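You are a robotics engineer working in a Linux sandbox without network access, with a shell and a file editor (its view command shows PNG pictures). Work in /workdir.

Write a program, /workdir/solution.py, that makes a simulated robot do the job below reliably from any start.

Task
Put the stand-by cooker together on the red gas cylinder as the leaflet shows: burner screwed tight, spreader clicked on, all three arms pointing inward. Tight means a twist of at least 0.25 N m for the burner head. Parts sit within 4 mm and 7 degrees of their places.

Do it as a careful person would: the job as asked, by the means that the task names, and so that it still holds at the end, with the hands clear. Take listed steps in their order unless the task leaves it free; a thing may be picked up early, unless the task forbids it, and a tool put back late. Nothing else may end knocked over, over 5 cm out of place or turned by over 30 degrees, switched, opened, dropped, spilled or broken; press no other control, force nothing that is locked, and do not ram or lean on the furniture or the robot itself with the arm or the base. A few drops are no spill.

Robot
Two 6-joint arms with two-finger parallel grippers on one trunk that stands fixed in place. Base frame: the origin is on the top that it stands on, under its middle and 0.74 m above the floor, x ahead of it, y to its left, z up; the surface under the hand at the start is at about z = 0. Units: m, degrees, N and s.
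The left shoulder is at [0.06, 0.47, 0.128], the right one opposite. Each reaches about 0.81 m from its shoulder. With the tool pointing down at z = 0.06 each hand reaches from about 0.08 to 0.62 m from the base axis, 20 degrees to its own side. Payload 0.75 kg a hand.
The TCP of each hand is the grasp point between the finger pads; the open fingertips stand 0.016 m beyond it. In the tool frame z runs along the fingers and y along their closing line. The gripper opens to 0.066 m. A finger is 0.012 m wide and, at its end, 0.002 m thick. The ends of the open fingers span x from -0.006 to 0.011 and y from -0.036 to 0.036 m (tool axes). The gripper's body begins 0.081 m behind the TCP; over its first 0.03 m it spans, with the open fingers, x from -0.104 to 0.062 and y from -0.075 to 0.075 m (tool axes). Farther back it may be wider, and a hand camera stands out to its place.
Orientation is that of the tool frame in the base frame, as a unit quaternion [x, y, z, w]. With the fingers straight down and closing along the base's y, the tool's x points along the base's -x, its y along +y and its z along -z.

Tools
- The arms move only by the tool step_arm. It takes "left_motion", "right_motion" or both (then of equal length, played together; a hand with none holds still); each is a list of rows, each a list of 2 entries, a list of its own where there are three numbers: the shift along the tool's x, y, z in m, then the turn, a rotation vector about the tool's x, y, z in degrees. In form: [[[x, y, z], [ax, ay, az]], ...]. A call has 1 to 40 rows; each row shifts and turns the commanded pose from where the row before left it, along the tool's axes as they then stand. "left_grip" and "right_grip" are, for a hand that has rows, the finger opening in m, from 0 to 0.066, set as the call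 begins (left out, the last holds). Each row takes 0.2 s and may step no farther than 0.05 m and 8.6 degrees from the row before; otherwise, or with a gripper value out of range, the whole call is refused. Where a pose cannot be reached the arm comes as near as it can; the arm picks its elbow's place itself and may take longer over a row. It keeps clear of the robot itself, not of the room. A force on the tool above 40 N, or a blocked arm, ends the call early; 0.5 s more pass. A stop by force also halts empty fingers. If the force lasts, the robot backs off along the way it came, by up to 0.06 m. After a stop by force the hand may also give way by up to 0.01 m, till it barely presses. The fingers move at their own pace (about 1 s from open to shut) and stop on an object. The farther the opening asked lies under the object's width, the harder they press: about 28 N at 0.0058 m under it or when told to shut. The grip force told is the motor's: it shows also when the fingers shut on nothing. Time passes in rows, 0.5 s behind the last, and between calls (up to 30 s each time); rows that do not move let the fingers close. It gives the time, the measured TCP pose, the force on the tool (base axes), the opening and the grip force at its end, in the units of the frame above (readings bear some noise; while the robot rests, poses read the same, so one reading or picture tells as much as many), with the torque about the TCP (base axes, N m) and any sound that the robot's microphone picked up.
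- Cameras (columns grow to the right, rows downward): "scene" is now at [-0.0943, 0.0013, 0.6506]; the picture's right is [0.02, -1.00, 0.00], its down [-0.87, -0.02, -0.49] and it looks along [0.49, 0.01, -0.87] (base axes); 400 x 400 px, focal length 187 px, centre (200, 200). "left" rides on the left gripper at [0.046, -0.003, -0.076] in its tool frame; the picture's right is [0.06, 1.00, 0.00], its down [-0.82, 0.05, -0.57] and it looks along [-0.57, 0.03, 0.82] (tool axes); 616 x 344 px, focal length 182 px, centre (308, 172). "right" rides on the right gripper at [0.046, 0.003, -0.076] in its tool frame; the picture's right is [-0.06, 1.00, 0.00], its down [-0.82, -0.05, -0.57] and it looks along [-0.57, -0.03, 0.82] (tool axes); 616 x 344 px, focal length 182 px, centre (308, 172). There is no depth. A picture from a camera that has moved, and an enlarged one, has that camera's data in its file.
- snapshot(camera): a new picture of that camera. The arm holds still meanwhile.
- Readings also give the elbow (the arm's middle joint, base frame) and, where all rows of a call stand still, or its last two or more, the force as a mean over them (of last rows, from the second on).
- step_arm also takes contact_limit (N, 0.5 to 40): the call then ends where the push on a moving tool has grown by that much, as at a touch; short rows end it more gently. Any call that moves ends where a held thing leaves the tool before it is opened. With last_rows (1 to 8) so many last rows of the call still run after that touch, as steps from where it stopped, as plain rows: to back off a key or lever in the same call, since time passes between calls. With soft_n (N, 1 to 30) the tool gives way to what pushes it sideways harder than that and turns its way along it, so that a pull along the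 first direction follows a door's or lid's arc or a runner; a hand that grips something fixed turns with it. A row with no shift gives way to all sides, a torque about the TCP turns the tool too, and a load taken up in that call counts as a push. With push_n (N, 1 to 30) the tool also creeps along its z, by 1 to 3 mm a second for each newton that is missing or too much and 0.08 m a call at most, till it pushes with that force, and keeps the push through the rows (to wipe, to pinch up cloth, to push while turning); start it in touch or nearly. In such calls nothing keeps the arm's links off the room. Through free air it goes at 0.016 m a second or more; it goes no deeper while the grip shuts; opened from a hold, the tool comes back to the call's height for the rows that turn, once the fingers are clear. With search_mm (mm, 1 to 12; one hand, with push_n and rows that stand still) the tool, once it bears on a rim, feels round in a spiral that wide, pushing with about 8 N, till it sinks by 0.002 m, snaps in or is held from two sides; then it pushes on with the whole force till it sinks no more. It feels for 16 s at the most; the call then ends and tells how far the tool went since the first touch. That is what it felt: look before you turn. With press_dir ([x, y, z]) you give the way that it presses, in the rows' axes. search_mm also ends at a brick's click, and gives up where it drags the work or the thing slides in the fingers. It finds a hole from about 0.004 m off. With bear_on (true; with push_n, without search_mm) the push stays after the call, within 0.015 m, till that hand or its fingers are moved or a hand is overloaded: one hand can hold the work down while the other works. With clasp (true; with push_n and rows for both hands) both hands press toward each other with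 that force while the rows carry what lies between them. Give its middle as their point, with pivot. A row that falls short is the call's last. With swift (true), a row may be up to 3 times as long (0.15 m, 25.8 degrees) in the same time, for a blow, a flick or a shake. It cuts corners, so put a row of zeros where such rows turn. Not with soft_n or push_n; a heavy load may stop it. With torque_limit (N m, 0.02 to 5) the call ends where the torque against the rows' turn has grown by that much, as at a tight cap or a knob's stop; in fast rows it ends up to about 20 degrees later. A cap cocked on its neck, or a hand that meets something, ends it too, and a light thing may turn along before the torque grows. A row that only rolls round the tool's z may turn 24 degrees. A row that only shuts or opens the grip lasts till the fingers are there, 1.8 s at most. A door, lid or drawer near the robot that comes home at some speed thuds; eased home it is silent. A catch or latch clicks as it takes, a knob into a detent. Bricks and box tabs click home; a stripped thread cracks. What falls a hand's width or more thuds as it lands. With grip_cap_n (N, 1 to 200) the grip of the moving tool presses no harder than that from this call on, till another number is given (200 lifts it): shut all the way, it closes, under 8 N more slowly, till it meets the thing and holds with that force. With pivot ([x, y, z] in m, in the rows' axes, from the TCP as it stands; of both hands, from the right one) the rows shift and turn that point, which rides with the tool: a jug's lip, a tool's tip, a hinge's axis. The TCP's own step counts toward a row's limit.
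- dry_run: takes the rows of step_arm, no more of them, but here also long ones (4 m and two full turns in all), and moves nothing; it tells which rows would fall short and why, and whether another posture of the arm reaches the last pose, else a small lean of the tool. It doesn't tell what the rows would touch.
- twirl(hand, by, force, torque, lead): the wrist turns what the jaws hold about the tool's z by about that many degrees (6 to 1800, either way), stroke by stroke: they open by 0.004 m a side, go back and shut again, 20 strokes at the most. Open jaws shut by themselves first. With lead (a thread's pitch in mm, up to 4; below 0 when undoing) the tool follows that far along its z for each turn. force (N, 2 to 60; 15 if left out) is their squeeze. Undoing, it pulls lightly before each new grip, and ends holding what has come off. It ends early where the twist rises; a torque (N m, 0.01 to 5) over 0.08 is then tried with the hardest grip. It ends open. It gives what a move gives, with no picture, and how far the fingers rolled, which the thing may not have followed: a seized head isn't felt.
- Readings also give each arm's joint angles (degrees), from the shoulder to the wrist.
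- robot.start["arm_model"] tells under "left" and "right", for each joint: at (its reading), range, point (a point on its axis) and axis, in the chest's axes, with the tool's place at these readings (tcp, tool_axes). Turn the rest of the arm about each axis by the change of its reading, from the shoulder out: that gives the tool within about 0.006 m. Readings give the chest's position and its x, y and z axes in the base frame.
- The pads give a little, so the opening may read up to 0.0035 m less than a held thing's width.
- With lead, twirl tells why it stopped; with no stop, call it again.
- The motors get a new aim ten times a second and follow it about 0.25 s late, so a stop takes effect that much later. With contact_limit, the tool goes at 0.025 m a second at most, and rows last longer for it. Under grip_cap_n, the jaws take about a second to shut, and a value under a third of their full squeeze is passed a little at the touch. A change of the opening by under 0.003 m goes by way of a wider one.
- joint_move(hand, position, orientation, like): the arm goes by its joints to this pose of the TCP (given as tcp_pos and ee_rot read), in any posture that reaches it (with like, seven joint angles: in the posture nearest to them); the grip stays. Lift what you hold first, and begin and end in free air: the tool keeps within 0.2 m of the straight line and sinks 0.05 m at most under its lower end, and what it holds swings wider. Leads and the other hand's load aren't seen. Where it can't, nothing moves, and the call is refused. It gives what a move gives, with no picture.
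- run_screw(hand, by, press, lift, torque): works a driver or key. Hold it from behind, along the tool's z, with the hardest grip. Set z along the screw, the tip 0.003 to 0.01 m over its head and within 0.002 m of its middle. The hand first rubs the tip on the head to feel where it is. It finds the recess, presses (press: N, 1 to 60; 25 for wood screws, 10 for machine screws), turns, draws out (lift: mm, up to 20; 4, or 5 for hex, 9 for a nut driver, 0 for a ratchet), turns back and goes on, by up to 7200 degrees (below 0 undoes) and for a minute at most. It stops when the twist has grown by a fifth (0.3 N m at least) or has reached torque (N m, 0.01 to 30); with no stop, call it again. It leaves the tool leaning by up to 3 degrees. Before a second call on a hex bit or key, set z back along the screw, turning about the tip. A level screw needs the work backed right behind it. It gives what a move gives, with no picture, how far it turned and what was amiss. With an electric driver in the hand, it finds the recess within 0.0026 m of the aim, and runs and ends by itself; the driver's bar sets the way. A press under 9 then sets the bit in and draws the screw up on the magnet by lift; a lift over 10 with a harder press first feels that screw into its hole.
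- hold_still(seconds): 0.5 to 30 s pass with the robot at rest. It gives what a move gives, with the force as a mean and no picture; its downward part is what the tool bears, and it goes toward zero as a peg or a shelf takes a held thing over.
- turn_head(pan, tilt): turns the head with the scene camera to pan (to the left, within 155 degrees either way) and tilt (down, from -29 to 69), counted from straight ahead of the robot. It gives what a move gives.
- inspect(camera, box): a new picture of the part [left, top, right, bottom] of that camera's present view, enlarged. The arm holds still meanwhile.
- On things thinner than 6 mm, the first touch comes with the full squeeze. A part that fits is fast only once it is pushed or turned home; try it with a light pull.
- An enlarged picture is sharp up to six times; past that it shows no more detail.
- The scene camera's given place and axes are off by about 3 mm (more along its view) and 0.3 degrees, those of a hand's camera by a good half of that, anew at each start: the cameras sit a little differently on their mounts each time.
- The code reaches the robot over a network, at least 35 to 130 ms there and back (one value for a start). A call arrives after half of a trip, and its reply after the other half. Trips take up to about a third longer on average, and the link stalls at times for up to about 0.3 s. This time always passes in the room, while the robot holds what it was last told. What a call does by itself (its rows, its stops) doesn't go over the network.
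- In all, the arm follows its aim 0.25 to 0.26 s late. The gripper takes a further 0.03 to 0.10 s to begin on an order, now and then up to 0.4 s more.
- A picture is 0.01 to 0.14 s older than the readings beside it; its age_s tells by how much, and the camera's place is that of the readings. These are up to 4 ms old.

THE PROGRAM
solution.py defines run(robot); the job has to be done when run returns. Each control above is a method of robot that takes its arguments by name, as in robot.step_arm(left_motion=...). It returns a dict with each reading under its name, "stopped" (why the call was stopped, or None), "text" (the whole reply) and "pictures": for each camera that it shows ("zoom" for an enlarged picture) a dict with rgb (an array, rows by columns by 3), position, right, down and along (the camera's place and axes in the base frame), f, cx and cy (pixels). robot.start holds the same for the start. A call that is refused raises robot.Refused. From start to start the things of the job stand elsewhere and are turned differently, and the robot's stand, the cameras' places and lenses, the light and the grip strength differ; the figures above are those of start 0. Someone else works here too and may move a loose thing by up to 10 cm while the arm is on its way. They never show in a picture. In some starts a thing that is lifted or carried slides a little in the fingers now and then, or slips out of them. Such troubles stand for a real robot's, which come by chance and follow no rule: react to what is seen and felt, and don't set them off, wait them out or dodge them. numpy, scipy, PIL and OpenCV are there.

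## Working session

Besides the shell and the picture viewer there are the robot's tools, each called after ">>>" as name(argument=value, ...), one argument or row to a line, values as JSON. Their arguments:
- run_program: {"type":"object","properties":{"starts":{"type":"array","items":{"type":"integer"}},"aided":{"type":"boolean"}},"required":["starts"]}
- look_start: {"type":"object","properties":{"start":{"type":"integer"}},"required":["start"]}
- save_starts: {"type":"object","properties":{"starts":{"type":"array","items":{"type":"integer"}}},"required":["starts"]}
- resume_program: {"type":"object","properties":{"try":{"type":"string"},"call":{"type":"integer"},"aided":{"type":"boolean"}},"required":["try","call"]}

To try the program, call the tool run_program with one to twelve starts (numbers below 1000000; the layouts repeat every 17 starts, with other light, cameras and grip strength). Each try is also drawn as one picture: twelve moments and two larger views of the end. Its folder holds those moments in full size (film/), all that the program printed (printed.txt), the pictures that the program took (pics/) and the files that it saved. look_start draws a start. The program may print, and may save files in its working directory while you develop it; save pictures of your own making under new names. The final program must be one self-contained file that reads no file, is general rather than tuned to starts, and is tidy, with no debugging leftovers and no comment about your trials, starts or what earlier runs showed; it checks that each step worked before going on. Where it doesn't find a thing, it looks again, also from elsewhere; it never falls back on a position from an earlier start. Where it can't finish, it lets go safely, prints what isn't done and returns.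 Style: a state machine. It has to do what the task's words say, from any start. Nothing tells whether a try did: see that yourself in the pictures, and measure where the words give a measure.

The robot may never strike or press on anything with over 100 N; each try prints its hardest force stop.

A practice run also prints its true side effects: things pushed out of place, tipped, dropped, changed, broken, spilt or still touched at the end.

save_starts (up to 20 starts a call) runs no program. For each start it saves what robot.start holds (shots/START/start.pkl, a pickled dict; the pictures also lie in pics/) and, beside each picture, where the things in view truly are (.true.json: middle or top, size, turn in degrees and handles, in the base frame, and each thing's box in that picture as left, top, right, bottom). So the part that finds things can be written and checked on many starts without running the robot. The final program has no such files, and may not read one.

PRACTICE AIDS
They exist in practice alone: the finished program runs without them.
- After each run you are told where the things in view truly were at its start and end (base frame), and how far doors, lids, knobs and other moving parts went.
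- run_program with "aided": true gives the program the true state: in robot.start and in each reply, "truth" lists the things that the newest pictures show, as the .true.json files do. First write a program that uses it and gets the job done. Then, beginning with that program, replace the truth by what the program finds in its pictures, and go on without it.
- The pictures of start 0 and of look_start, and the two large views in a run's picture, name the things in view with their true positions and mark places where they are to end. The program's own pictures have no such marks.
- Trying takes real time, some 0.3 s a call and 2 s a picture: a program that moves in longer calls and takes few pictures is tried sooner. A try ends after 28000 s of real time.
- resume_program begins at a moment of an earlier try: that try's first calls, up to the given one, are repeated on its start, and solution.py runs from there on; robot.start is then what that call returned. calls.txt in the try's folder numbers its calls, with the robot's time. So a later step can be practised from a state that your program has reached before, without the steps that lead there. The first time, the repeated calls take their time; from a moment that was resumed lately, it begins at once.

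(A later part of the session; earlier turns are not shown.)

```bash
cd /workdir/dev; cat p90_moves.py
```

```text
# ---------------------------------------------------------------------------- choosing grasps and postures

Move = namedtuple('Move', 'hand part spin grasp place')  # with no place, the part is to be laid down
HOVER = 0.025  # how far over its place a carried part halts


class Planner:
    """Chooses the hand, grasp and posture for each step."""

    def __init__(self, scene, hands):
        self.scene, self.hands = scene, hands
        self.shunned = []  # tool poses at which something went wrong

    def cost(self, hand, tools, weights, room, width, slack=0.0):
        """The cost of passing through some tool poses, for many choices of each."""
        q = hand.joints_for(np.stack(tools, -3))
        cost = (strain(q) * weights).sum(-1)
        fine = np.isfinite(cost)
        if fine.any():
            balls = hand.balls_at(q[fine], hand_balls(width))
            cost[fine] += np.maximum(crowding(room.clearance(balls) + slack), stooping(balls)).max(-1)
        for bad in self.shunned:
            away, across = tools[0][..., :2, 3] - bad[:2, 3], np.cross(tools[0][..., :3, 1], bad[:3, 1])
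            cost += 2 * np.exp(-dot(away, away) / 0.06 ** 2 - dot(across, across) / 0.25)
        return cost

    def taking(self, hand, part, tools, room):
        stops = [tools, part.backed(tools, 0.5), part.backed(tools), shift(z=part.lifts[-1]) @ tools]
        return self.cost(hand, stops, [0.5, 0.1, 0.1, 0.2], room, part.opening)

    def placing(self, hand, part, tools, room, slack=0.0):
        """tools are the poses that would hold the part at the height of the cylinder's bottom."""
        entry, low, over = (shift(z=z) @ tools for z in (part.entry, part.release - MM, part.entry + HOVER))
        return self.cost(hand, [entry, low, over, part.backed(low)], [0.8, 0.2, 0.1, 0.1], room, part.parting, slack)

    def places(self, part):
        """Where on the cylinder a part may go."""
        if not isinstance(part, Arm):
            return np.array(part.spins)
        return np.array([T for T in SOCKETS if not self.scene.arm_at(self.scene.cylinder, T)])

    def moves(self, part, T):
        """(cost, move) pairs for mounting a part that stands or lies at T."""
        room, options = self.scene.room(part, floor=-0.01), []
        costs, grasps = (np.array(column) for column in zip(*part.grasps))
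        spins, places = np.array(part.spins), self.places(part)
        for hand in self.hands:
            takes = self.taking(hand, part, T @ spins @ grasps[:, None], room)
            puts = self.placing(hand, part, self.scene.cylinder.resting @ places @ grasps[:, None], room)
            for cost, grasp, take, put in zip(costs, grasps, takes, puts):
                move = Move(hand, part, spins[take.argmin()], grasp, places[put.argmin()])
                options.append((take.min() + max(cost, RELAY), move._replace(place=None)))
                if cost < RELAY:
                    options.append((take.min() + cost + put.min(), move))
        return options

    def move(self, part):
        return cheapest(self.moves(part, part.world), f'no hand can take the {part.name}')

    def onward(self, move):
        """The move with the best place for the part as it now sits in the hand, or with none."""
        if move.place is None:
            return move
        places = self.places(move.part)
        tools = self.scene.cylinder.resting @ places @ inv(move.part.T)
        costs = self.placing(move.hand, move.part, tools, self.scene.room(), slack=4 * MM)
        if isinstance(move.part, Arm):
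            costs += 1000 * np.array([gap(T, move.place)[0] for T in places])
        return move._replace(place=places[costs.argmin()] if np.isfinite(costs.min()) else None)

    def pressing(self, part):
        """The move whose grasp sets the shut fingertips on the top of a part that sits on the cylinder."""
        leans = np.repeat([0, 10, 20, 30], 24)
        grasps = np.array([shift(z=part.crown) @ downward(15 * k, lean) @ shift(-0.003, 0, -0.0165) for k, lean in enumerate(leans)])
        tools, room, place = part.poised @ grasps, self.scene.room(part), self.scene.place_of(part)
        options = [(cost, Move(hand, part, np.eye(4), grasp, place)) for hand in self.hands for cost, grasp in
                   zip(self.cost(hand, [tools, part.backed(tools)], [1, 0.1], room, 0.02, 6 * MM) + (leans / 15) ** 2, grasps)]
        return cheapest(options, f'no hand can press the {part.name} home')

    def lookout(self, move):
        """A posture near its place from which the held part leaves the cylinder in sight."""
        hand, part = move[:2]
        C, over = self.scene.cylinder.resting, shift(z=part.entry + HOVER) @ inv(part.T)
        last = hand.joints_for(C @ move.place @ over)
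        if not part.aside:
            return last
        tools = C @ np.array(part.spins) @ shift(part.aside) @ over
        q = hand.joints_for(tools)
        costs = self.cost(hand, [tools], [0.3], self.scene.room(), part.parting) + np.abs(q - last) @ [3, 3, 3, 1, 1, 0.3] / 50
        return cheapest(zip(costs, q), 'the cylinder cannot be seen past the part')

    def laying(self, hand, part):
        """The tool pose from which a held part comes to lie on the free table, the right way up and handy to take."""
        points = np.vstack([apply(part.T, part.shape.skin), [(0, 0, 0.02)]])
        places = [shift(0.2 + x, 0.05 + y, 0.002) for x, y in grid((0.08, 0.04), (0.2, 0.04))]
        places += [shift(0.2 + x, 0.13 + y, 0.03) for x, y in grid((0.08, 0.04), (0.16, 0.04))]  # for a hand that lies nearly level
        tools, costs = [], []
        for yaw, lean in itertools.product(range(0, 360, 30), range(-55, 76, 10)):
            R = downward(yaw, lean)
            R[:3, 3] = -apply(R @ part.T, part.shape.middle) * [1, 1, 0] - apply(R, points)[:, 2].min() * UP
            rest = part.settled(R @ part.T)
            topple = gap(rest, R @ part.T)[1]
            tools += [place @ R for place in places]
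            costs += [(topple / 12) ** 2 if topple < 65 and rest[2, 2] > -0.5 else 150.0] * len(places)
        tools, room = np.array(tools), self.scene.room(floor=-0.02)
        middles = tools @ part.T @ np.r_[part.shape.middle, 1]
        costs += middles[:, 2] / 0.003 + self.cost(hand, [tools, shift(z=0.06) @ tools], [0.5, 0.1], room, part.opening)
        costs += crowding(self.scene.room(floor=-1).clearance(middles[:, None] * [1, 1, 0, 0] + [0, 0, 0.01, 0]) - 0.04, 0.01)
        unlike = leaders(1 / (1 + costs), np.c_[middles[:, :2] / 0.2, tools[:, :3, 1]], 0.5, 30)
        sequels = [min(4 * RELAY, *(cost for cost, _ in self.moves(part, part.settled(tools[k] @ part.T)))) for k in unlike]
        return cheapest(zip(costs[unlike] + sequels, tools[unlike]), f'there is no room to lay the {part.name} down')

    def arm_move(self):
        """The first move of the cheapest way to fill the sockets; an arm may change hands by way of a socket."""
        scene, sample = self.scene, self.scene.arms[0]
        C = scene.cylinder.resting
        arms = [scene.arm_at(scene.cylinder, T) for T in SOCKETS]
        arms += [arm for arm in scene.arms if arm.located and arm not in arms]
        spots = [C @ T @ shift(z=sample.seat) for T in SOCKETS] + [arm.world for arm in arms[3:]]
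        fixed = [scene.stand] + [thing for thing in scene.others() if thing not in scene.arms]
        costs, grasps = (np.array(column) for column in zip(*(pair for pair in sample.grasps if pair[0] < RELAY)))
        queue, order = [(0.0, 0, frozenset(k for k, arm in enumerate(arms) if arm), None)], itertools.count(1)
        held = {k for k, arm in enumerate(arms) if arm and arm.parent is scene.holder}
        ends = {k for k in held if abs(arms[k].T[1, 3]) > 0.02}  # the holder, with no other arm in it, tends to cling to these
        reached = {}
        while queue and frozenset(range(3)) not in reached:
            so_far, _, taken, first = heapq.heappop(queue)
            if taken in reached:
                continue
            reached[taken] = (so_far - 1000 * sum(k < 3 for k in taken), first)
            for source, hand in itertools.product(taken, self.hands):
                room = Room(fixed + [Body(sample.shape, spots[k]) for k in taken - {source}], -0.003)
                take = costs + self.taking(hand, sample, spots[source] @ grasps, room)
                if taken & ends == taken & held == {source}:
                    take += 6
                for goal in set(range(3)) - taken if np.isfinite(take).any() else ():
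                    total = 4 + take + self.placing(hand, sample, C @ SOCKETS[goal] @ grasps, room)
                    move = first or Move(hand, arms[source], np.eye(4), grasps[total.argmin()], SOCKETS[goal])
                    if np.isfinite(total.min()):
                        heapq.heappush(queue, (so_far + total.min(), next(order), taken - {source} | {goal}, move))
        return cheapest(reached.values(), '') or self.move(arms[-1] or sample)

    def stroke(self):
        """The best way to turn the mounted head: a hand, a grasp, and the headings at which a stroke begins and ends."""
        head, options = self.scene.head, []
        axis, headings = pose(self.scene.cylinder.resting[:3, 3] + head.seat * UP), np.arange(540, -540, -10)
        spins = np.array([turn('z', a) for a in headings])
        for hand, lean in itertools.product(self.hands, (0, 8, 16, 24, 32)):
            grasp = head.grasp(lean)
            tools = axis @ spins @ grasp
            costs = 0.3 * self.cost(hand, [tools, shift(z=0.03) @ tools], [1, 0.01], self.scene.room(head), head.opening)
            q = hand.joints_for(tools)
            for first, count in itertools.product(range(36), range(6, 33, 2)):
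                run = slice(first, first + count + 1)
                if np.abs(np.diff(q[run], axis=0)).max() < 25:
                    options.append((costs[run].mean() + lean / 8 + 25 / count, (hand, grasp, headings[run][0], headings[run][-1])))
        return cheapest(options, 'no hand can turn the burner head')

    def views(self, hand, thing, point, distance):
        """Postures from which a hand's camera has a point in sight: (cost, joint angles, direction), the best first."""
        tools = np.array([looking(point, distance, yaw, lean) for yaw in range(0, 360, 15) for lean in (0, 15, 30, 45)])
        q, eyes = hand.joints_for(tools), (tools @ hand.mount)[:, :3, 3]
        sights = point + np.linspace(0.3, 0.9, 8)[:, None] * (eyes - point)[:, None]
        clear = np.minimum(self.scene.room().clearance(hand.balls_at(q, hand_balls(0.066))) - 0.035,
                           self.scene.room(thing).clearance(np.pad(sights, ((0, 0), (0, 0), (0, 1)))) - 0.01)
        costs = np.where(clear > 0, strain(q), np.inf)
        return [(costs[k], q[k], unit(eyes[k] - point)) for k in np.argsort(costs) if costs[k] < 5]


def cheapest(options, complaint):
    cost, choice = min(options, key=lambda option: option[0], default=(np.inf, None))
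    if not np.isfinite(cost):
        raise Setback(complaint)
    return choice
```

```bash
cd /workdir/dev; cat p95_job.py; cat xlog.py xres.py
```

```text
# ---------------------------------------------------------------------------- the job

class Job:
    """The state machine.  Each state is a method that gives the next state; a setback leads to recover."""

    HEAD_ANGLES = [(8, 55), (25, 50), (-10, 62)]
    DITHER = np.array([(0, 0), (0, 0), (1, 0), (-1, 0), (0, 1), (0, -1), (1.5, 1.5), (-1.5, -1.5), (1.5, -1.5), (-1.5, 1.5)]) * MM
    CRUISE = 0.25  # the height at which a hand crosses the table
    TIGHT = 0.55  # the twist (N m) read at which the burner head is taken to be tight
    PATIENCE = 10  # how many setbacks a step may have

    def __init__(self, robot):
        self.robot, self.scene, self.camera = robot, Scene(), HeadCamera(robot)
        self.hands = [Hand(robot, name) for name in ('right', 'left')]
        self.planner = Planner(self.scene, self.hands)
        self.hand, self.move, self.origin, self.trouble = self.hands[0], None, None, None
        self.closeup, self.calibrated, self.setbacks = None, [], Counter()

    def run(self):
        state = self.survey
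        while state:
            try:
                state = state()
            except (Setback, self.robot.Refused) as trouble:
                print(f'{state.__name__}: {trouble}')
                self.trouble, step = trouble, (self.undone + [None])[0]
                self.setbacks[step] += 1
                if self.setbacks[step] > self.PATIENCE:
                    state = None if state == self.give_up else self.give_up
                else:
                    state = getattr(self, getattr(trouble, 'remedy', 'recover'))
        print('Not done: ' + ', '.join(self.undone) if self.undone else 'The cooker is put together.')

    @property
    def undone(self):
        scene = self.scene
        steps = [('wind shield on the stud', scene.shield in scene.mounted), ('burner head on the stud', scene.head in scene.mounted),
                 ('burner head screwed tight', scene.tight), ('flame spreader clicked on', scene.spreader in scene.mounted)]
        steps += [(f'arm {k + 1} in its socket', k < sum(arm in scene.mounted for arm in scene.arms)) for k in range(3)]
        return [name for name, done in steps if not done]

    # ---- getting about

    def travel(self, goal, grip=None):
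        """Takes the working hand, with what it holds, through free air to a posture; to a low one it comes from above."""
        hand, room = self.hand, self.scene.room()
        carried = [np.pad(apply(part.T, part.shape.skin), ((0, 0), (0, 1))) for part in self.scene.held if part.parent is hand.body]
        balls = np.vstack([hand_balls(max(hand.value('width'), grip or 0)), *carried])

        def clearance(q):
            return room.clearance(hand.balls_at(q, balls))

        stops, end = [hand.joints, goal], hand.pose_at(goal)
        over = hand.joints_near(shift(z=self.CRUISE - end[2, 3]) @ end)
        if end[2, 3] + 0.06 < self.CRUISE < hand.pose[2, 3] + 0.02 and np.isfinite(strain(over)) and clearance(over[None])[0] > 0.02:
            stops.insert(1, over)
        route = [q for start, stop in zip(stops, stops[1:]) for q in find_route(start, stop, clearance)]
        if hand.adrift:
            hand.resync()
        hand.follow(route, grip=grip)

    def park(self):
        if not self.hand.parked:
            self.travel(Hand.PARK)
            self.hand.parked = True

    def use(self, hand):
        if hand is not self.hand:
            self.park()
            self.hand = hand

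    def withdraw(self, part):
        """Lets a part go and draws the hand back along its fingers."""
        self.hand.grip(part.parting)
        self.hand.line(part.backed(self.hand.pose), 0.012)

    # ---- finding things

    def survey(self):
        """Seeks all loose things with the head's camera."""
        scene = self.scene
        for hand in self.hands:
            self.use(hand)
            self.park()
        for angles in self.HEAD_ANGLES:
            self.camera.face(*angles)
            tiles = [self.camera.view(points) for points in Scene.TILES]
            scene.spot(scene.leaflet, self.camera, [self.camera.whole])
            found = scene.spot(scene.cylinder, self.camera, tiles)
            if found:
                self.camera.correct(scene.cylinder)
            scene.spot(scene.tray, self.camera, [self.camera.whole])
            scene.spot(scene.holder, self.camera, tiles[::-1])
            for part in scene.parts:
                if part.parent is None and not (part.strayed and not part.known and scene.recall(part, self.camera)):
                    scene.spot(part, self.camera, tiles)
            if found and scene.holder.known and scene.leaflet.known:
                break
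        if not found:
            raise Lost(scene.cylinder)
        for part in scene.parts:
            if part.parent is scene.cylinder and scene.seated(part, loose=True):
                scene.mount(part)
        return self.calibrate

    def calibrate(self):
        """Learns each hand's errors from four unlike views of the cylinder."""
        cylinder = self.scene.cylinder
        for hand in self.hands:
            if hand in self.calibrated:
                continue
            self.use(hand)
            options, chosen, looks = self.planner.views(hand, cylinder, apply(cylinder.T, [0, 0, 0.14]), 0.22), [], []
            for _ in range(min(4, len(options))):
                chosen.append(max(options, key=lambda o: min([np.linalg.norm(o[1] - c[1]) for c in chosen], default=0) / 30 - o[0]))
            for _, q, _ in sorted(chosen, key=lambda option: option[1][5]):
                self.travel(q, 0.066)
                looks.append((hand.view(), hand.joints))
            if len(looks) < 3 or hand.calibrate(looks, Body(self.scene.whole(cylinder), cylinder.T)) > 4:
                raise Setback(f'the {hand.name} hand could not be calibrated')
            self.calibrated.append(hand)
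        return self.choose

    def search(self, thing):
        """Seeks a thing with the hands' cameras: first behind the cylinder, then all over the table."""
        behind = self.scene.cylinder.T[:3, 3] * 1.6 + 0.05 * UP
        for point in [behind, *itertools.product((0.45, 0.2), (0.25, 0.0, -0.2), (0.05,))]:
            options = [(o[0] + 3 * (1 - o[2][2]), (hand, o[1])) for hand in self.hands for o in self.planner.views(hand, thing, np.array(point), 0.26)]
            if options:
                hand, q = cheapest(options, '')
                self.use(hand)
                self.travel(q)
                if self.scene.spot(thing, hand, [hand.view()]):
                    return
        raise Setback(f'the {thing.name} was not found')

    # ---- the steps

    def choose(self):
        """Goes to the leaflet's first step that isn't done."""
        scene = self.scene
        if scene.held:
            return self.carry
        if scene.head in scene.mounted and not scene.tight:
            return self.screw
        loose = [part for part in scene.parts if part not in scene.mounted]
        if not loose:
            return self.finish
        for part in loose if loose[0] in scene.arms else loose[:1]:
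            if not part.located:
                self.search(part.chain[-1])
            if part.parent is scene.cylinder and part.crown and (part in scene.arms or not part.pressed):
                self.move = self.planner.pressing(part)
                return self.press
        self.move = self.planner.arm_move() if loose[0] in scene.arms else self.planner.move(loose[0])
        return self.pick

    def approach(self, part, grasp, focus):
        """Brings the open fingers round a part; focus is the part, or the thing that it sits on."""
        hand, planned = self.hand, part.poised
        self.travel(hand.joints_near(part.backed(planned @ grasp)), part.opening)
        self.scene.sight(hand, focus)
        if gap(planned, part.poised)[1] > 12:
            raise Turned(f'the {part.name} lies otherwise than planned for')
        hand.line(part.backed(part.poised @ grasp), 0.012)
        for back in (0.022, 0.0):
            hand.line(part.poised @ grasp @ shift(z=-back), 0.006)
            self.behold(part, focus)
        for _ in range(2):
            if gap(hand.pose, part.poised @ grasp)[0] > 2 * MM:
                hand.centre(np.zeros(3), (part.poised @ grasp)[:3, 3], 1.0 * MM, tries=3)
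                self.behold(part, focus)
        if (inv(hand.pose) @ part.poised @ grasp)[2, 3] > 3.5 * MM:
            raise Setback(f'the fingers are held up beside the {part.name}')

    def behold(self, part, focus):
        """Checks from close by where a part is."""
        view = self.hand.view(margin(apply(part.world, part.shape.corners), 0.025 if focus is not part else 0.008))
        matches = self.scene.refine([view], {focus: (2, np.minimum(focus.sway, 1.0) + 0.3)}, (2, 1.2, 0.8, 0.5))
        if max(matches.values()) < 0.4:
            raise Lost(focus)
        if matches[part] < 0.25:
            raise Lost(part)

    def close_on(self, part):
        self.hand.grip(0)
        if not self.holds(part):
            raise Setback(f'the fingers did not get hold of the {part.name}')

    def pick(self):
        hand, part, spin, grasp, _ = self.move
        self.use(hand)
        self.approach(part, spin @ grasp, part.chain[-1])
        self.close_on(part)
        self.origin, part.pressed = (part.parent, part.world), False
        off = inv(hand.pose) @ part.world @ spin @ grasp
        part.place(hand.pose @ pose(off[:3, 3] * [1, 0, 1], rotvec(off) * [0, 1, 0]) @ inv(grasp), hand.body)
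        if part in self.scene.mounted:
            self.scene.mounted.remove(part)
        return self.lift

    def lift(self):
        """Raises the part in stages; an arm is put back if it slides in the fingers or takes the holder along."""
        (hand, part), (base, origin), start = self.move[:2], self.origin, self.hand.pose
        up = base.world[:3, 2] if base else UP
        for height in part.lifts:
            hand.line(pose(height * up) @ start, 0.008)
            view = self.gauge()
            risen = (part.world - origin)[:3, 3] @ up
            slid = base and (hand.pose - start)[:3, 3] @ up - risen > 0.01 and risen < 0.042
            if slid or base is self.scene.holder and self.scene.hoisted(view, height):
                hand.line(pose(-max(risen, 0) * up) @ hand.pose, 0.005)
                part.place(origin, base)
                self.withdraw(part)
                raise Setback(f'the {part.name} slid in the fingers' if slid else 'the holder came up with the arm')
        return self.carry

    def holds(self, part):
        return part.widths[0] < self.hand.value('width') < part.widths[1]

    def gauge(self):
        """Checks that the part is in the fingers, and how; gives the view."""
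        hand, part = self.move[:2]
        if not self.holds(part):
            raise Setback(f'the {part.name} is no longer held')
        view = hand.view(margin(apply(part.world, part.shape.corners), part.slide))
        if self.scene.gauge(view, part, self.move.grasp) < 0.3:
            raise Setback(f'the {part.name} is not seen in the fingers')
        return view

    def holding_at(self, height):
        """The tool pose that has the held part over its place, with its foot at a height on the cylinder."""
        return self.scene.cylinder.world @ self.move.place @ shift(z=height) @ inv(self.move.part.T)

    def carry(self):
        self.use(self.move.hand)
        self.move = self.planner.onward(self.move)
        if self.move.place is None:
            return self.lay
        self.travel(self.planner.lookout(self.move))
        self.scene.sight(self.hand, self.scene.cylinder)
        self.travel(self.hand.joints_near(self.holding_at(self.move.part.entry + HOVER)))
        self.gauge()
        return self.mate

    @property
    def foot(self):
        """Where the held part's foot is, counted from its place and from the cylinder's bottom."""
        return (inv(self.scene.cylinder.world @ self.move.place) @ self.move.part.world)[:3, 3]

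    def look(self):
        """Measures the held part against the cylinder; gives its foot."""
        hand, part, scene = self.hand, self.move.part, self.scene
        place = scene.cylinder.world @ self.move.place
        views = [hand.view(margin(apply(part.world, part.shape.corners), 0.04)), hand.view(margin(apply(place, [[0, 0, part.entry]]), 0.03))]
        matches = scene.refine(views, {part: (0.5, 0.5), scene.cylinder: (1.0, 0.2)})
        if matches.pop(part) < 0.3:
            raise Setback(f'the {part.name} has moved in the fingers')
        if max(matches.values()) < 0.25 or part in scene.arms and matches[scene.socket_at(self.move.place)] < 0.5:
            raise Lost(scene.cylinder)
        self.closeup = views[1]
        return self.foot

    def mate(self):
        """Sets the part on with light pecks, till it is seen to have entered."""
        hand, part, rise = self.hand, self.move.part, 2.5 * MM
        hand.snapped = False
        for offset in self.DITHER:
            hand.line(self.holding_at(part.entry + 3 * rise), 0.006)
            foot = self.look()
            for _ in range(4):
                sinking = hand.slopes(part.T[:3, 3])[1]
                target = apply(self.scene.cylinder.world @ self.move.place, [*offset, part.entry]) + sinking / sinking[2] * rise
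                miss = target - part.world[:3, 3]
                if np.linalg.norm(miss[:2]) < 0.5 * MM and abs(miss[2]) < 1.5 * MM:
                    break
                hand.centre(part.T[:3, 3], target, 0.3 * MM)
                foot = self.look()
            hand.dip(part.T[:3, 3], foot[2] - part.entry + 4.5 * MM)
            if self.look()[2] < part.entry - 2.2 * MM:
                return self.click if part is self.scene.spreader else self.lower
            hand.line(shift(z=3 * rise) @ hand.pose, 0.006)
            self.gauge()
        raise Setback(f'the {part.name} would not go in')

    def lower(self):
        """Lowers the part that has entered, a little at a time."""
        hand, part, stalls = self.hand, self.move.part, 0
        while stalls < 3:
            before = self.foot[2]
            if part in self.scene.arms and before < part.entry - 0.014 and not self.scene.sheathed(self.closeup, part):
                raise Lost(self.scene.cylinder)
            if before < part.release + 2 * MM:
                return self.release
            hand.glide(hand.straight(self.holding_at(max(before - 0.009, part.release - MM))), 0.003, pause=3)
            stalls += before - self.look()[2] < 2 * MM
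        raise Setback(f'the {part.name} sticks on its way down')

    def push(self):
        """Pushes straight down: a spreader ever harder till it is heard to snap, an arm just lightly."""
        hand, part = self.move[:2]
        for force in (14, 19, 25) if part is self.scene.spreader else (8,):
            if not hand.snapped:
                hand.rest(12, push_n=force, press_dir=(-UP @ hand.pose[:3, :3]).tolist())
        if part is self.scene.spreader:
            self.scene.clicked = hand.snapped

    def click(self):
        self.push()
        return self.release

    def press(self):
        """Pushes a part that sits in its place, but isn't home, down with the shut fingertips."""
        hand, part, _, grasp, _ = self.move
        self.use(hand)
        self.travel(hand.joints_near(part.backed(part.poised @ grasp)), part.parting)
        self.scene.sight(hand, self.scene.cylinder)
        hand.grip(0)
        over = shift(z=0.012) @ part.poised @ grasp
        hand.line(over, 0.008)
        hand.centre(np.zeros(3), over[:3, 3], MM, tries=4)
        hand.snapped, part.pressed = False, True
        self.push()
        hand.line(part.backed(hand.pose), 0.012)
        hand.grip(part.parting)
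        return self.check

    def release(self):
        part, place = self.move.part, self.move.place
        height = min((inv(self.scene.cylinder.world) @ part.world)[2, 3], part.release)
        part.place(self.scene.cylinder.world @ place @ shift(z=height if part is self.scene.head else part.seat), self.scene.cylinder)
        self.withdraw(part)
        return self.check

    def inspect(self, part, place, loose):
        """Sees that a part sits in its place."""
        hand, scene = self.hand, self.scene
        scene.sight(hand, scene.cylinder)
        if scene.fathom(hand.view(margin(apply(part.world, part.shape.corners), 0.015)), part, place) < 0.35:
            raise Lost(part)
        if not scene.seated(part, loose):
            raise Setback(f'the {part.name} does not sit right')
        scene.mount(part)

    def check(self):
        self.inspect(self.move.part, self.move.place, loose=True)
        return self.choose

    def lay(self):
        """Lays down a part that can't go to its place as it is held; this counts as a setback."""
        self.put_down()
        raise Laid(f'the {self.move.part.name} has to be taken anew')

    def put_down(self):
        hand, part = self.move[:2]
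        self.use(hand)
        tool = self.planner.laying(hand, part)
        self.travel(hand.joints_for(shift(z=0.06) @ tool))
        hand.glide(hand.straight(tool), 0.004, pause=3)
        self.scene.lose(part)
        hand.grip(part.opening)
        hand.follow(hand.straight(shift(z=0.06) @ tool), 0.01)

    def screw(self):
        """Turns the burner head clockwise, stroke by stroke, till it resists."""
        scene, head = self.scene, self.scene.head
        hand, grasp, first, last = self.planner.stroke()
        self.use(hand)
        head.expect(turn('z', -heading(scene.cylinder.T[:3, 0])) @ shift(z=head.T[2, 3]), head.play)
        self.approach(head, turn('z', first) @ grasp, scene.cylinder)
        total = 0
        while total < 2600:
            self.close_on(head)
            tight, turned = self.wind(first - last)
            total += max(turned, 60)
            head.expect(shift(z=max(-head.pitch * turned / 360, head.seat - head.T[2, 3])) @ head.T, head.play)
            if tight:
                self.withdraw(head)
                self.inspect(head, np.eye(4), loose=False)
                scene.tight = True
                return self.choose
            hand.grip(head.opening)
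            hand.follow(self.arc(turned, 0.0), 0.03)
            self.behold(head, scene.cylinder)
            spin = turn('z', first - heading(head.world[:3, 0]))
            hand.line(head.world @ spin @ grasp, 0.004)
        raise Setback('the burner head does not get tight')

    def arc(self, degrees, lead):
        """Joint waypoints that swing the tool round the cylinder's axis."""
        C, start = self.scene.cylinder.world, self.hand.pose
        swings = np.linspace(0, degrees, int(abs(degrees) / 10) + 2)[1:]
        return self.hand.trace([C @ shift(z=lead * (Head.pitch * a / 360 - MM)) @ turn('z', a) @ inv(C) @ start for a in swings])

    def wind(self, stroke):
        """Turns the gripped head by one stroke; tells whether it has come tight, and by how much it turned."""
        hand, start, turned = self.hand, heading(self.hand.pose[:3, 1]), 0.0
        for _ in range(8):
            stopped = hand.glide(self.arc(turned - stroke, 1.0), 0.03, pause=2, torque_limit=0.25)
            if stopped and 'torque' not in stopped:
                raise Setback(f'the {hand.name} hand was stopped: {stopped}')
            turned = wrap(start - heading(hand.pose[:3, 1]) - stroke / 2) + stroke / 2
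            tight = bool(stopped) and self.tighten(stroke - turned + 6)
            turned = wrap(start - heading(hand.pose[:3, 1]) - stroke / 2) + stroke / 2
            if tight or not stopped or turned > stroke - 15:
                break
        return tight, turned

    def tighten(self, most):
        """Turns on in small steps while the twist rises, by so many degrees at most; tells whether the head has come tight."""
        hand, highest = self.hand, 0.0
        axis = hand.reading @ inv(hand.pose) @ self.scene.cylinder.world
        for turned in range(2, int(min(most, 40)), 2):
            stopped = hand.play([axis @ turn('z', -2) @ inv(axis) @ hand.aim] * 4)
            highest = max(highest, hand.twist)
            if stopped or highest > self.TIGHT or turned >= 8 and highest < 0.25:
                break
        return highest > self.TIGHT

    # ---- ends and setbacks

    def finish(self):
        """Takes the hands away and sees that all parts are still on the cylinder."""
        scene = self.scene
        self.park()
        self.camera.face(*self.HEAD_ANGLES[0])
        if not scene.spot(scene.cylinder, self.camera, [self.camera.view(points) for points in Scene.TILES]):
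            raise Lost(scene.cylinder)
        view = self.camera.view(margin(apply(scene.cylinder.world, scene.whole(scene.cylinder).corners), 0.01))
        matches = scene.refine([view], {scene.cylinder: (2, 1)})
        for part in (scene.shield, scene.spreader, *scene.arms):
            if matches[part] < 0.15:
                raise Lost(part)

    def recover(self):
        """Gets the hand clear, with its part if it still has it, and looks at everything anew."""
        hand, scene = self.hand, self.scene
        self.planner.shunned.append(hand.pose)
        if isinstance(self.trouble, Lost):
            scene.lose(self.trouble.thing)
        carried = [part for part in scene.held if part.parent is hand.body]
        if carried and not self.holds(carried[0]):
            scene.lose(carried.pop())
        if hand.pose[2, 3] < 0.3 and not hand.parked:
            if not carried:
                hand.grip(min(0.066, max(hand.value('width') + 0.012, 0.02)))
            clear = shift(z=0.045) @ hand.pose if carried else hand.pose @ shift(z=-0.06)
            hand.glide(hand.straight(clear), 0.01, pause=3)
        return self.survey

    def give_up(self):
        self.recover()
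        if self.scene.held:
            self.put_down()
        self.park()


def run(robot):
    Job(robot).run()


# ======== dev logging (not part of the final program)
import pickle, time, traceback, functools
np.set_printoptions(precision=1, suppress=True, linewidth=200)
LOG = None
JOB = [None]
NCALL = [0]
def log(*a):
    global LOG
    if LOG is None: LOG = open('log.txt', 'w')
    print(*a, file=LOG, flush=True)
def v6(T): return np.r_[T[:3, 3] / MM, rotvec(T) / DEG]
NV = [0]
def show(view, bodies, name=''):
    im = cv2.resize(view.rgb, None, fx=1.3, fy=1.3, interpolation=cv2.INTER_CUBIC)
    for i, b in enumerate(bodies):
        rows = view.outline(b, [*bodies, view.carrier])
        for p in view.marks(b.world, rows)[0]:
            q = p * 1.3 - 0.5
            if np.abs(q).max() < 1e4: cv2.circle(im, (int(q[0] * 16), int(q[1] * 16)), 13, [(0, 255, 0), (0, 255, 255), (255, 0, 255), (255, 255, 0)][i % 4], -1, cv2.LINE_AA, 4)
    NV[0] += 1
    cv2.imwrite(f'v{NV[0]:03d}_{name.replace(" ", "")}.jpg', im[..., ::-1], [cv2.IMWRITE_JPEG_QUALITY, 85])
    return f'v{NV[0]:03d}'
def snap(view, name):
    sc = JOB[0].scene
    tag = show(view, [t for t in sc.things if t.located or t.parent is not None and t.parent.parent is None and not isinstance(t.parent, Thing)], name)
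    pickle.dump(dict(rgb=cv2.imencode('.png', view.rgb)[1], f=view.f, c=view.centre, carrier=view.carrier.world, mount=view.mount, width=JOB[0].hand.value('width'),
                     things=[(t.world, t.located, sc.things.index(t.parent) if t.parent in sc.things else None if t.parent is None else 'hand') for t in sc.things],
                     grasp=JOB[0].move and JOB[0].move.grasp), open(f'{tag}.pkl', 'wb'))
    return tag
def patch(cls, name):
    def deco(f):
        old = getattr(cls, name)
        @functools.wraps(old)
        def new(self, *a, **k): return f(old, self, *a, **k)
        setattr(cls, name, new)
    return deco
class Counting:
    def __init__(self, robot): self._r = robot
    def __getattr__(self, n):
        f = getattr(self._r, n)
        if n in ('start', 'Refused') or not callable(f): return f
        def g(**k):
            NCALL[0] += 1
            r = f(**k)
            if 'truth' in r:
                for t in r['truth']: TRUTH[t['name']] = t
            return r
        return g
TRUTH = {}
@patch(Hand, 'call')
def _(old, h, control, **k):
    r = old(h, control, **k)
    extra = [l for l in h.reply['text'].split('\n') if 'heard' in l or 'push' in l or 'felt' in l]
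    opts = {a: b for a, b in k.items() if a in ('contact_limit', 'torque_limit', 'push_n') or 'grip' in a}
    log(f"      #{NCALL[0]} {h.name[0]} {control[:4]}{len(k.get(h.name + '_motion', []))} {opts or ''} t={h.reply['t']:.0f} p={h.pose[:3, 3] / MM} F={np.array(h.value('ft_force'))} tw={h.twist:.2f} r={h.joints[5]:.1f} w={h.value('width') / MM:.1f} {(r or '')[:200]} {extra or ''}")
    return r
@patch(Hand, 'glide')
def _(old, h, route, *a, **k):
    q0 = h.joints; r = old(h, route, *a, **k)
    f = lambda v: ' '.join(f'{x:.2f}' for x in v)
    last = route[-2] if len(route) > 1 else q0
    log(f"        J {h.name[0]} {int(bool(r))} {int(bool(JOB[0].scene.held))} q {f(h.joints)} went {f(route[-1] - last)} lag {f(h.linkage.inverse(h.aim) - h.joints)} err {f(h.joints - route[-1])} mm {(h.pose - h.pose_at(route[-1]))[:3, 3] / MM}")
    return r
for _n in 'survey calibrate search choose pick lift lay carry mate lower click release check screw wind tighten press finish recover give_up'.split():
    if hasattr(Job, _n):
        @patch(Job, _n)
        def _(old, job, *a, n=_n):
            m = job.move
            log(f"== {n} #{NCALL[0]} t={max(h.reply['t'] for h in job.hands):.0f} real={time.time() - T0[0]:.0f}" + (f" {m.hand.name} {m.part.name} grasp{v6(m.grasp)} place{m.place is not None and v6(m.place)}" if n in ('pick', 'mate', 'press') else ''))
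            try: return old(job, *a)
            except Exception as e:
                log('!!', n, repr(e) if isinstance(e, Setback) else traceback.format_exc()); raise
@patch(Scene, 'spot')
def _(old, sc, thing, camera, views):
    r = old(sc, thing, camera, views); log('  spot', thing.name, r, v6(thing.world)); return r
_sweep = sweep
def sweep(view, shape, poses, shifts, step, *a, **k):
    t = time.time(); r = _sweep(view, shape, poses, shifts, step, *a, **k)
    log(f'     sweep {len(poses)}x{len(shifts)} {time.time() - t:.1f}s', [(round(float(m), 2), (b.T[:3, 3] / MM).round().tolist()) for m, b in r[:3]]); LASTVIEW[0] = view
    return r
LASTVIEW = [None]
_orient = orient
def orient(view, body, *a, **k):
    T = view.carrier.T; r = _orient(view, body, *a, **k); log('   orient', round(r, 2), v6(inv(T) @ view.carrier.T), show(view, [body, view.carrier], 'orient')); return r
@patch(Hand, 'calibrate')
def _(old, h, looks, body):
    r = old(h, looks, body); log('  calibrated', h.name, round(r, 1), h.trim, 'mount', v6(h.mount @ inv(h.read_mount))); return r
@patch(Scene, 'sight')
def _(old, sc, hand, thing, *a, **k):
    T = thing.world
    try: return old(sc, hand, thing, *a, **k)
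    finally: log('  sight', thing.name, v6(thing.world), 'moved', (thing.world - T)[:3, 3] / MM, snap(LASTVIEW[0], 'sight_' + thing.name))
@patch(Scene, 'refine')
def _(old, sc, views, doubts, *a, **k):
    before = [t.T for t in doubts]; r = old(sc, views, doubts, *a, **k)
    log('  refine', [f'{t.name[:4]} {v6(inv(B) @ t.T)}' for t, B in zip(doubts, before)], ' '.join(f'{t.name.split()[-1][:2]}{m * 100:.0f}' for t, m in r.items() if m), snap(views[-1], 'refine')); return r
LIKES = []
@patch(View, 'likeness')
def _(old, v, *a, **k):
    r = old(v, *a, **k); LIKES.append(r); return r
@patch(Scene, 'seek')
def _(old, sc, *a, **k):
    LIKES.clear(); r = old(sc, *a, **k)
    if r != LIKES[0]: log('  JUMP', a[1].name, 'stay', round(LIKES[0], 2), 'to', round(r, 2))
    return r
@patch(Scene, 'gauge')
def _(old, sc, view, part, grasp):
    T = part.T @ grasp; r = old(sc, view, part, grasp); log('  gauge', round(r, 2), v6(T), '->', v6(part.T @ grasp), snap(view, 'gauge')); return r
@patch(Scene, 'fathom')
def _(old, sc, view, part, place):
    r = old(sc, view, part, place); log('  fathom', round(r, 2), v6(inv(place) @ part.T), snap(view, 'fathom')); return r
@patch(Scene, 'hoisted')
def _(old, sc, view, height):
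    r = old(sc, view, height); log('  hoisted', r); return r
@patch(Scene, 'sheathed')
def _(old, sc, view, arm):
    r = old(sc, view, arm); log('  sheathed', r); return r
@patch(Scene, 'swivel')
def _(old, sc, view):
    T = sc.cylinder.T; old(sc, view); d = v6(inv(T) @ sc.cylinder.T)
    if abs(d[5]) > 0.01: log('  SWIVEL', d)
@patch(Scene, 'recall')
def _(old, sc, part, camera):
    r = old(sc, part, camera); log('  recall', part.name, r); return r
@patch(Job, 'look')
def _(old, job):
    r = old(job); log('  LOOK', r / MM, 'tilt', v6(inv(job.scene.cylinder.world @ job.move.place) @ job.move.part.world)[3:]); return r
T0 = [0]
Job.PATIENCE = 6
def run(robot):
    robot = Counting(robot)
    if 'RESUME' in globals():
        robot.start = dict(robot.start, pictures={c: robot.snapshot(camera=c)['pictures'][c] for c in ('left', 'right')})
        if 'arm_model' not in robot.start: robot.start['arm_model'] = pickle.load(open('/workdir/shots/15/start.pkl', 'rb'))['arm_model']
    T0[0] = time.time(); JOB[0] = job = Job(robot)
    for name in globals().get('RESUME', lambda t: ())(robot.start['t']):
        part = getattr(job.scene, name); part.parent = job.scene.cylinder; part.expect(shift(z=part.seat), part.play); job.scene.mounted.append(part)
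        job.scene.tight |= name == 'head'
    try: job.run()
    except Exception: log(traceback.format_exc()); print('CRASH', traceback.format_exc()[-300:])
    finally: log('END', job.undone, dict(job.setbacks), f'real={time.time() - T0[0]:.0f} calls={NCALL[0]}')
RESUME = lambda t: ('shield', 'head')[:1 + (t > 400)]
```

```bash
cd /workdir/dev; cat pm.py; cat util.py | head -60; cat snap.py; ls ../runs/034_start224/pics | sed -n '600,690p' | tr '\n' ' '; grep -n "" ../runs/034_start224/log.txt | grep -vE "  J |#[0-9]+ [lr] " | tail -90 | cut -c1-230
```

```text
# pm.py width run:id ... -> /tmp/g.png   (overlay jpgs from several runs)
import sys,glob
sys.path.insert(0,'/workdir/dev')
from util import *
w=int(sys.argv[1]); ims=[]
for a in sys.argv[2:]:
    r,ids=a.split(':'); run=sorted(glob.glob(f'/workdir/runs/{r}'))[0]
    for x in ids.split(','):
        lo,_,hi=x.partition('-')
        for k in range(int(lo),int(hi or lo)+1):
            for f in glob.glob(f'{run}/v{k:03d}_*.jpg'):
                im=np.array(Image.open(f)); ims.append(label(cv2.resize(im,(w,int(w*im.shape[0]/im.shape[1])),interpolation=cv2.INTER_AREA),r[-7:]+' '+f.split('/')[-1][:-4]))
sheet(ims,'/tmp/g.png',1620)
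import json, numpy as np, cv2, glob, pickle
from PIL import Image
np.set_printoptions(precision=4, suppress=True, linewidth=170)
def load(path):
    path = path[:-4] if path.endswith('.png') else path
    d = json.load(open(path + '.json'))
    p = {k: (np.array(v, float) if isinstance(v, list) else v) for k, v in d.items()}
    p['rgb'] = np.array(Image.open(path + '.png').convert('RGB'))
    return p
def grid(path, box, k, out='/tmp/g.png', step=10):
    im = np.array(Image.open(path).convert('RGB'))
    x0, y0, x1, y1 = box
    c = cv2.resize(im[y0:y1, x0:x1], None, fx=k, fy=k, interpolation=cv2.INTER_CUBIC)
    c = np.clip((c / 255.) ** 0.75 * 255, 0, 255).astype(np.uint8)
    for x in range(x0 - x0 % step + step, x1, step):
        cv2.line(c, ((x - x0) * k, 0), ((x - x0) * k, 6), (0, 255, 255), 1)
        if x % (2 * step) == 0: cv2.putText(c, str(x), ((x - x0) * k - 10, 18), 0, 0.35, (0, 255, 255))
    for y in range(y0 - y0 % step + step, y1, step):
        cv2.line(c, (0, (y - y0) * k), (6, (y - y0) * k), (0, 255, 255), 1)
        if y % (2 * step) == 0: cv2.putText(c, str(y), (8, (y - y0) * k + 4), 0, 0.35, (0, 255, 255))
    if out: Image.fromarray(c).save(out)
    return c
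def draw(view, bodies, others=(), k=2, crop=True, pad=25, size=None):
    im = view.rgb
    pts = []
    for i, b in enumerate(bodies):
        rows = view.outline(b, list(others) + list(bodies))
        pts.append(view.marks(b.world, rows)[0])
    allp = np.vstack(pts); allp = allp[view.holds(allp, 0)]
    x0, y0, x1, y1 = 0, 0, im.shape[1], im.shape[0]
    if crop and len(allp):
        x0, y0 = np.maximum(allp.min(0) - pad, 0).astype(int); x1, y1 = np.minimum(allp.max(0) + pad, view.size).astype(int)
    if size: k = min(size[0] / (x1 - x0), size[1] / (y1 - y0))
    c = cv2.resize(im[y0:y1, x0:x1], (int((x1 - x0) * k), int((y1 - y0) * k)), interpolation=cv2.INTER_CUBIC)
    c = np.clip((c / 255.) ** 0.8 * 255, 0, 255).astype(np.uint8)
    for i, P in enumerate(pts):
        for p in P:
            q = (p - [x0, y0]) * k - 0.5
            if np.abs(q).max() < 1e4: cv2.circle(c, (int(q[0] * 16), int(q[1] * 16)), 14, [(0, 255, 0), (0, 255, 255), (255, 0, 255), (255, 255, 0)][i % 4], -1, cv2.LINE_AA, 4)
    return c
def sheet(ims, out='/tmp/g.png', width=1600):
    rows = [[]]
    for im in ims:
        if rows[-1] and sum(i.shape[1] + 4 for i in rows[-1]) + im.shape[1] > width: rows.append([])
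        rows[-1].append(im)
    H = sum(max(i.shape[0] for i in r) + 4 for r in rows); Wd = max(sum(i.shape[1] + 4 for i in r) for r in rows)
    W = np.zeros((H, Wd, 3), np.uint8); y = 0
    for r in rows:
        x = 0
        for im in r: W[y:y + im.shape[0], x:x + im.shape[1]] = im; x += im.shape[1] + 4
        y += max(i.shape[0] for i in r) + 4
    Image.fromarray(W).save(out)
def label(im, s):
    im = np.ascontiguousarray(im)
    cv2.putText(im, s, (3, 13), 0, 0.42, (0, 0, 0), 3); cv2.putText(im, s, (3, 13), 0, 0.42, (255, 255, 0), 1); return im
from all import *
import glob as _gl
def loadsnap(run,k):
    d=pickle.load(open(_gl.glob(f'/workdir/runs/{run}*/v{k:03d}.pkl')[0],'rb'))
    hb=Body(make_fingers(d['width']),d['carrier']); sc=Scene()
    v=View(dict(rgb=cv2.imdecode(d['rgb'],1),f=d['f'],cx=d['c'][0],cy=d['c'][1]),hb,d['mount'])
    for t,(W,loc,par) in zip(sc.things,d['things']):
        t.place(W,hb if par=='hand' else None if par is None else sc.things[par]); t.known=loc and par is None
    return sc,v,d
def crop(v,point,half,out=400,bodies=(),others=()):
    c=v.project(np.array([point]))[0]; r=half*v.f/apply(inv(v.camera),point)[2]; k=out/(2*r)
    M=np.array([[k,0,out/2-k*(c[0]-.5)-.5],[0,k,out/2-k*(c[1]-.5)-.5]]); im=cv2.warpAffine(v.rgb,M,(out,out),flags=cv2.INTER_CUBIC)
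    im=np.clip((im/255.)**.75*255,0,255).astype(np.uint8)
    for i,b in enumerate(bodies):
        for p in v.marks(b.world,v.outline(b,[*bodies,*others,v.carrier]))[0]:
            q=(p-c)*k+out/2-.5
            if np.abs(q).max()<1e4: cv2.circle(im,(int(q[0]*16),int(q[1]*16)),18,[(0,255,0),(0,255,255),(255,0,255),(255,255,0)][i%4],-1,cv2.LINE_AA,4)
    return im
def v6(T): return np.r_[T[:3,3]/MM,rotvec(T)/DEG].round(1)
359:== survey #192 t=773 real=844
362:     sweep 11x81 0.4s [(0.43, [564.0, 9.0, -0.0]), (0.42, [561.0, 4.0, 0.0]), (0.4, [556.0, -29.0, -0.0])]
363:     sweep 11x4790 0.7s [(0.62, [560.0, 3.0, -0.0]), (0.56, [322.0, 445.0, 0.0]), (0.54, [198.0, 149.0, -0.0])]
364:     sweep 11x81 0.4s [(0.44, [579.0, 19.0, 0.0]), (0.44, [563.0, 9.0, -0.0]), (0.38, [552.0, 1.0, 0.0])]
365:     sweep 11x81 0.4s [(0.5, [195.0, 151.0, 0.0]), (0.49, [195.0, 144.0, 0.0]), (0.46, [195.0, 172.0, 0.0])]
366:  spot leaflet False [560.9  -9.5   0.    0.2  -6.7   0.2]
367:     sweep 24x289 1.9s [(0.68, [331.0, 10.0, -7.0]), (0.59, [331.0, 10.0, -7.0]), (0.59, [331.0, 10.0, -7.0])]
368:  spot cylinder True [330.6   9.8  -6.7   0.1   0.1   0.2]
369:     sweep 9x121 0.7s [(0.76, [423.0, 473.0, -0.0]), (0.65, [423.0, 460.0, -0.0]), (0.61, [422.0, 499.0, -0.0])]
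370:  spot tray True [422.6 473.1  -0.   -0.    0.    1.1]
371:     sweep 45x289 2.4s [(0.75, [274.0, -179.0, -0.0]), (0.56, [268.0, -176.0, 0.0]), (0.43, [282.0, -182.0, -0.0])]
372:  spot arm holder True [ 274.1 -178.8   -0.     0.1   -0.5   79.5]
373:     sweep 1x575 1.1s [(0.25, [327.0, 8.0, 165.0]), (0.24, [325.0, 8.0, 167.0]), (0.23, [328.0, 10.0, 164.0])]
374:  JUMP burner head stay 0.13 to 0.25
375:  fathom 0.25 [  1.1  -1.3 165.3   1.2  -0.    0. ] v023
376:  recall burner head False
377:     sweep 43x24135 3.7s [(0.58, [73.0, 242.0, 18.0]), (0.47, [115.0, 227.0, 62.0]), (0.46, [115.0, 226.0, 61.0])]
378:     sweep 43x441 1.1s [(0.4, [121.0, 230.0, 62.0]), (0.4, [121.0, 216.0, 61.0]), (0.35, [113.0, 224.0, 61.0])]
379:     sweep 43x441 1.2s [(0.36, [121.0, 222.0, 62.0]), (0.32, [114.0, 242.0, 62.0]), (0.32, [112.0, 223.0, 62.0])]
380:     sweep 43x24135 3.7s [(0.0, [517.0, 64.0, 18.0]), (0.0, [449.0, -46.0, 18.0]), (0.0, [519.0, 33.0, 18.0])]
381:  spot burner head False [327.2   7.7 165.3   1.3   0.1   0.2]
382:     sweep 2x729 0.8s [(0.96, [390.0, 170.0, 4.0]), (0.96, [390.0, 170.0, 4.0]), (0.84, [389.0, 170.0, 4.0])]
383:  spot flame spreader True [389.5 170.3   4.   -1.2   0.6  -0. ]
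384:== calibrate #207 t=776 real=880
385:== choose #207 t=776 real=880
386:== search #207 t=776 real=880
389:     sweep 43x24135 4.1s [(0.25, [451.0, -348.0, 17.0]), (0.23, [452.0, -360.0, 17.0]), (0.23, [448.0, -320.0, 17.0])]
390:  spot burner head False [327.2   7.7 165.3   1.3   0.1   0.2]
393:     sweep 43x24135 4.2s [(0.17, [691.0, 381.0, 18.0]), (0.14, [558.0, 120.0, 62.0]), (0.1, [546.0, 107.0, 62.0])]
394:  spot burner head False [327.2   7.7 165.3   1.3   0.1   0.2]
397:     sweep 43x24135 5.8s [(0.18, [53.0, -218.0, 18.0]), (0.14, [239.0, -208.0, 17.0]), (0.13, [234.0, -220.0, 17.0])]
398:  spot burner head False [327.2   7.7 165.3   1.3   0.1   0.2]
403:     sweep 43x24135 4.3s [(0.23, [466.0, -43.0, 62.0]), (0.15, [482.0, -18.0, 62.0]), (0.0, [435.0, 124.0, 18.0])]
404:  spot burner head False [327.2   7.7 165.3   1.3   0.1   0.2]
409:     sweep 43x24135 6.8s [(0.41, [110.0, 236.0, 63.0]), (0.4, [123.0, 223.0, 62.0]), (0.39, [129.0, 235.0, 2.0])]
410:     sweep 43x441 1.0s [(0.46, [133.0, 237.0, 64.0]), (0.46, [124.0, 246.0, 63.0]), (0.42, [112.0, 243.0, 60.0])]
411:  spot burner head False [327.2   7.7 165.3   1.3   0.1   0.2]
414:     sweep 43x24135 5.7s [(0.17, [309.0, -356.0, 17.0]), (0.09, [319.0, -370.0, 17.0]), (0.0, [711.0, 247.0, 18.0])]
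415:  spot burner head False [327.2   7.7 165.3   1.3   0.1   0.2]
420:     sweep 43x24135 7.1s [(0.44, [113.0, 278.0, 17.0]), (0.21, [328.0, -308.0, 62.0]), (0.14, [394.0, -328.0, 62.0])]
421:     sweep 43x441 0.9s [(0.35, [124.0, 244.0, 63.0]), (0.33, [128.0, 253.0, 61.0]), (0.32, [122.0, 245.0, 63.0])]
422:  spot burner head False [327.2   7.7 165.3   1.3   0.1   0.2]
423:!! search Setback('the burner head was not found')
424:!! choose Setback('the burner head was not found')
425:== recover #226 t=870 real=965
429:== survey #228 t=882 real=967
432:     sweep 11x81 0.5s [(0.45, [563.0, 9.0, -0.0]), (0.43, [561.0, 4.0, 0.0]), (0.4, [556.0, -29.0, -0.0])]
433:     sweep 11x4790 0.8s [(0.62, [560.0, 3.0, -0.0]), (0.56, [321.0, 446.0, 0.0]), (0.54, [198.0, 149.0, -0.0])]
434:     sweep 11x81 0.4s [(0.52, [552.0, 14.0, 0.0]), (0.48, [556.0, -8.0, 0.0]), (0.41, [559.0, 7.0, -0.0])]
435:  spot leaflet True [551.6  14.    0.   -0.   -2.9   0. ]
436:     sweep 24x289 1.9s [(0.69, [331.0, 10.0, -7.0]), (0.59, [331.0, 10.0, -7.0]), (0.58, [331.0, 10.0, -7.0])]
437:  spot cylinder True [330.6   9.8  -6.7   0.1   0.1   0.2]
438:     sweep 9x121 0.7s [(0.76, [423.0, 473.0, -0.0]), (0.64, [423.0, 461.0, -0.0]), (0.55, [422.0, 495.0, -0.0])]
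439:  spot tray True [422.6 473.3  -0.    0.    0.1   0.9]
440:     sweep 45x289 2.3s [(0.75, [274.0, -179.0, -0.0]), (0.56, [268.0, -176.0, 0.0]), (0.43, [282.0, -182.0, -0.0])]
441:  spot arm holder True [ 274.1 -178.8   -0.     0.1   -0.5   79.5]
442:     sweep 1x575 1.2s [(0.3, [325.0, 8.0, 167.0]), (0.3, [327.0, 8.0, 165.0]), (0.3, [328.0, 10.0, 164.0])]
443:  JUMP burner head stay 0.16 to 0.3
444:  fathom 0.3 [ -0.7  -1.2 167.2   0.8  -0.   -0. ] v024
445:  recall burner head False
446:     sweep 43x23625 3.7s [(0.46, [115.0, 226.0, 62.0]), (0.45, [117.0, 226.0, 63.0]), (0.43, [115.0, 230.0, 62.0])]
447:     sweep 43x441 1.1s [(0.42, [120.0, 230.0, 63.0]), (0.4, [121.0, 222.0, 62.0]), (0.38, [108.0, 228.0, 2.0])]
448:     sweep 43x23625 3.7s [(0.34, [530.0, 56.0, 18.0]), (0.13, [526.0, -43.0, 18.0]), (0.0, [518.0, 56.0, 18.0])]
449:  spot burner head False [325.4   7.7 167.2   0.9   0.1   0.2]
450:     sweep 2x729 1.0s [(0.97, [390.0, 170.0, 4.0]), (0.97, [389.0, 170.0, 4.0]), (0.85, [389.0, 170.0, 4.0])]
451:  spot flame spreader True [389.5 170.3   4.   -0.8   0.7   0. ]
452:== calibrate #241 t=885 real=1001
453:== choose #241 t=885 real=1001
454:== search #241 t=885 real=1001
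457:     sweep 43x23625 2.9s [(0.23, [452.0, -368.0, 17.0]), (0.22, [442.0, -267.0, 17.0]), (0.22, [440.0, -248.0, 17.0])]
458:  spot burner head False [325.4   7.7 167.2   0.9   0.1   0.2]
461:     sweep 43x23625 4.3s [(0.26, [616.0, 330.0, 18.0]), (0.22, [689.0, 376.0, 19.0]), (0.17, [623.0, 376.0, 19.0])]
462:     sweep 43x441 1.2s [(0.21, [610.0, 353.0, 17.0]), (0.21, [608.0, 350.0, 18.0]), (0.16, [585.0, 394.0, 18.0])]
463:  spot burner head False [325.4   7.7 167.2   0.9   0.1   0.2]
466:     sweep 43x23625 5.4s [(0.14, [237.0, -208.0, 17.0]), (0.13, [219.0, -248.0, 17.0]), (0.13, [231.0, -220.0, 17.0])]
467:  spot burner head False [325.4   7.7 167.2   0.9   0.1   0.2]
472:     sweep 43x23625 5.8s [(0.0, [439.0, 128.0, 18.0]), (0.0, [439.0, 116.0, 18.0]), (0.0, [443.0, 152.0, 18.0])]
473:  spot burner head False [325.4   7.7 167.2   0.9   0.1   0.2]
478:     sweep 43x23625 6.9s [(0.51, [129.0, 245.0, 2.0]), (0.48, [123.0, 223.0, 61.0]), (0.44, [132.0, 236.0, 63.0])]
479:     sweep 43x441 1.0s [(0.45, [124.0, 247.0, 65.0]), (0.4, [130.0, 245.0, 2.0]), (0.39, [124.0, 224.0, 64.0])]
480:  spot burner head False [325.4   7.7 167.2   0.9   0.1   0.2]
483:     sweep 43x23625 4.0s [(0.09, [316.0, -366.0, 18.0]), (0.05, [307.0, -354.0, 17.0]), (0.0, [328.0, -375.0, 18.0])]
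484:  spot burner head False [325.4   7.7 167.2   0.9   0.1   0.2]
489:     sweep 43x23625 6.4s [(0.22, [338.0, -312.0, 62.0]), (0.09, [394.0, -332.0, 62.0]), (0.0, [698.0, 225.0, 18.0])]
490:  spot burner head False [325.4   7.7 167.2   0.9   0.1   0.2]
491:!! search Setback('the burner head was not found')
492:!! choose Setback('the burner head was not found')
493:== give_up #260 t=976 real=1076
494:== recover #260 t=976 real=1076
500:END ['burner head on the stud', 'burner head screwed tight', 'flame spreader clicked on', 'arm 1 in its socket', 'arm 2 in its socket', 'arm 3 in its socket'] {'burner head on the stud': 7} real=1082 calls=263
```

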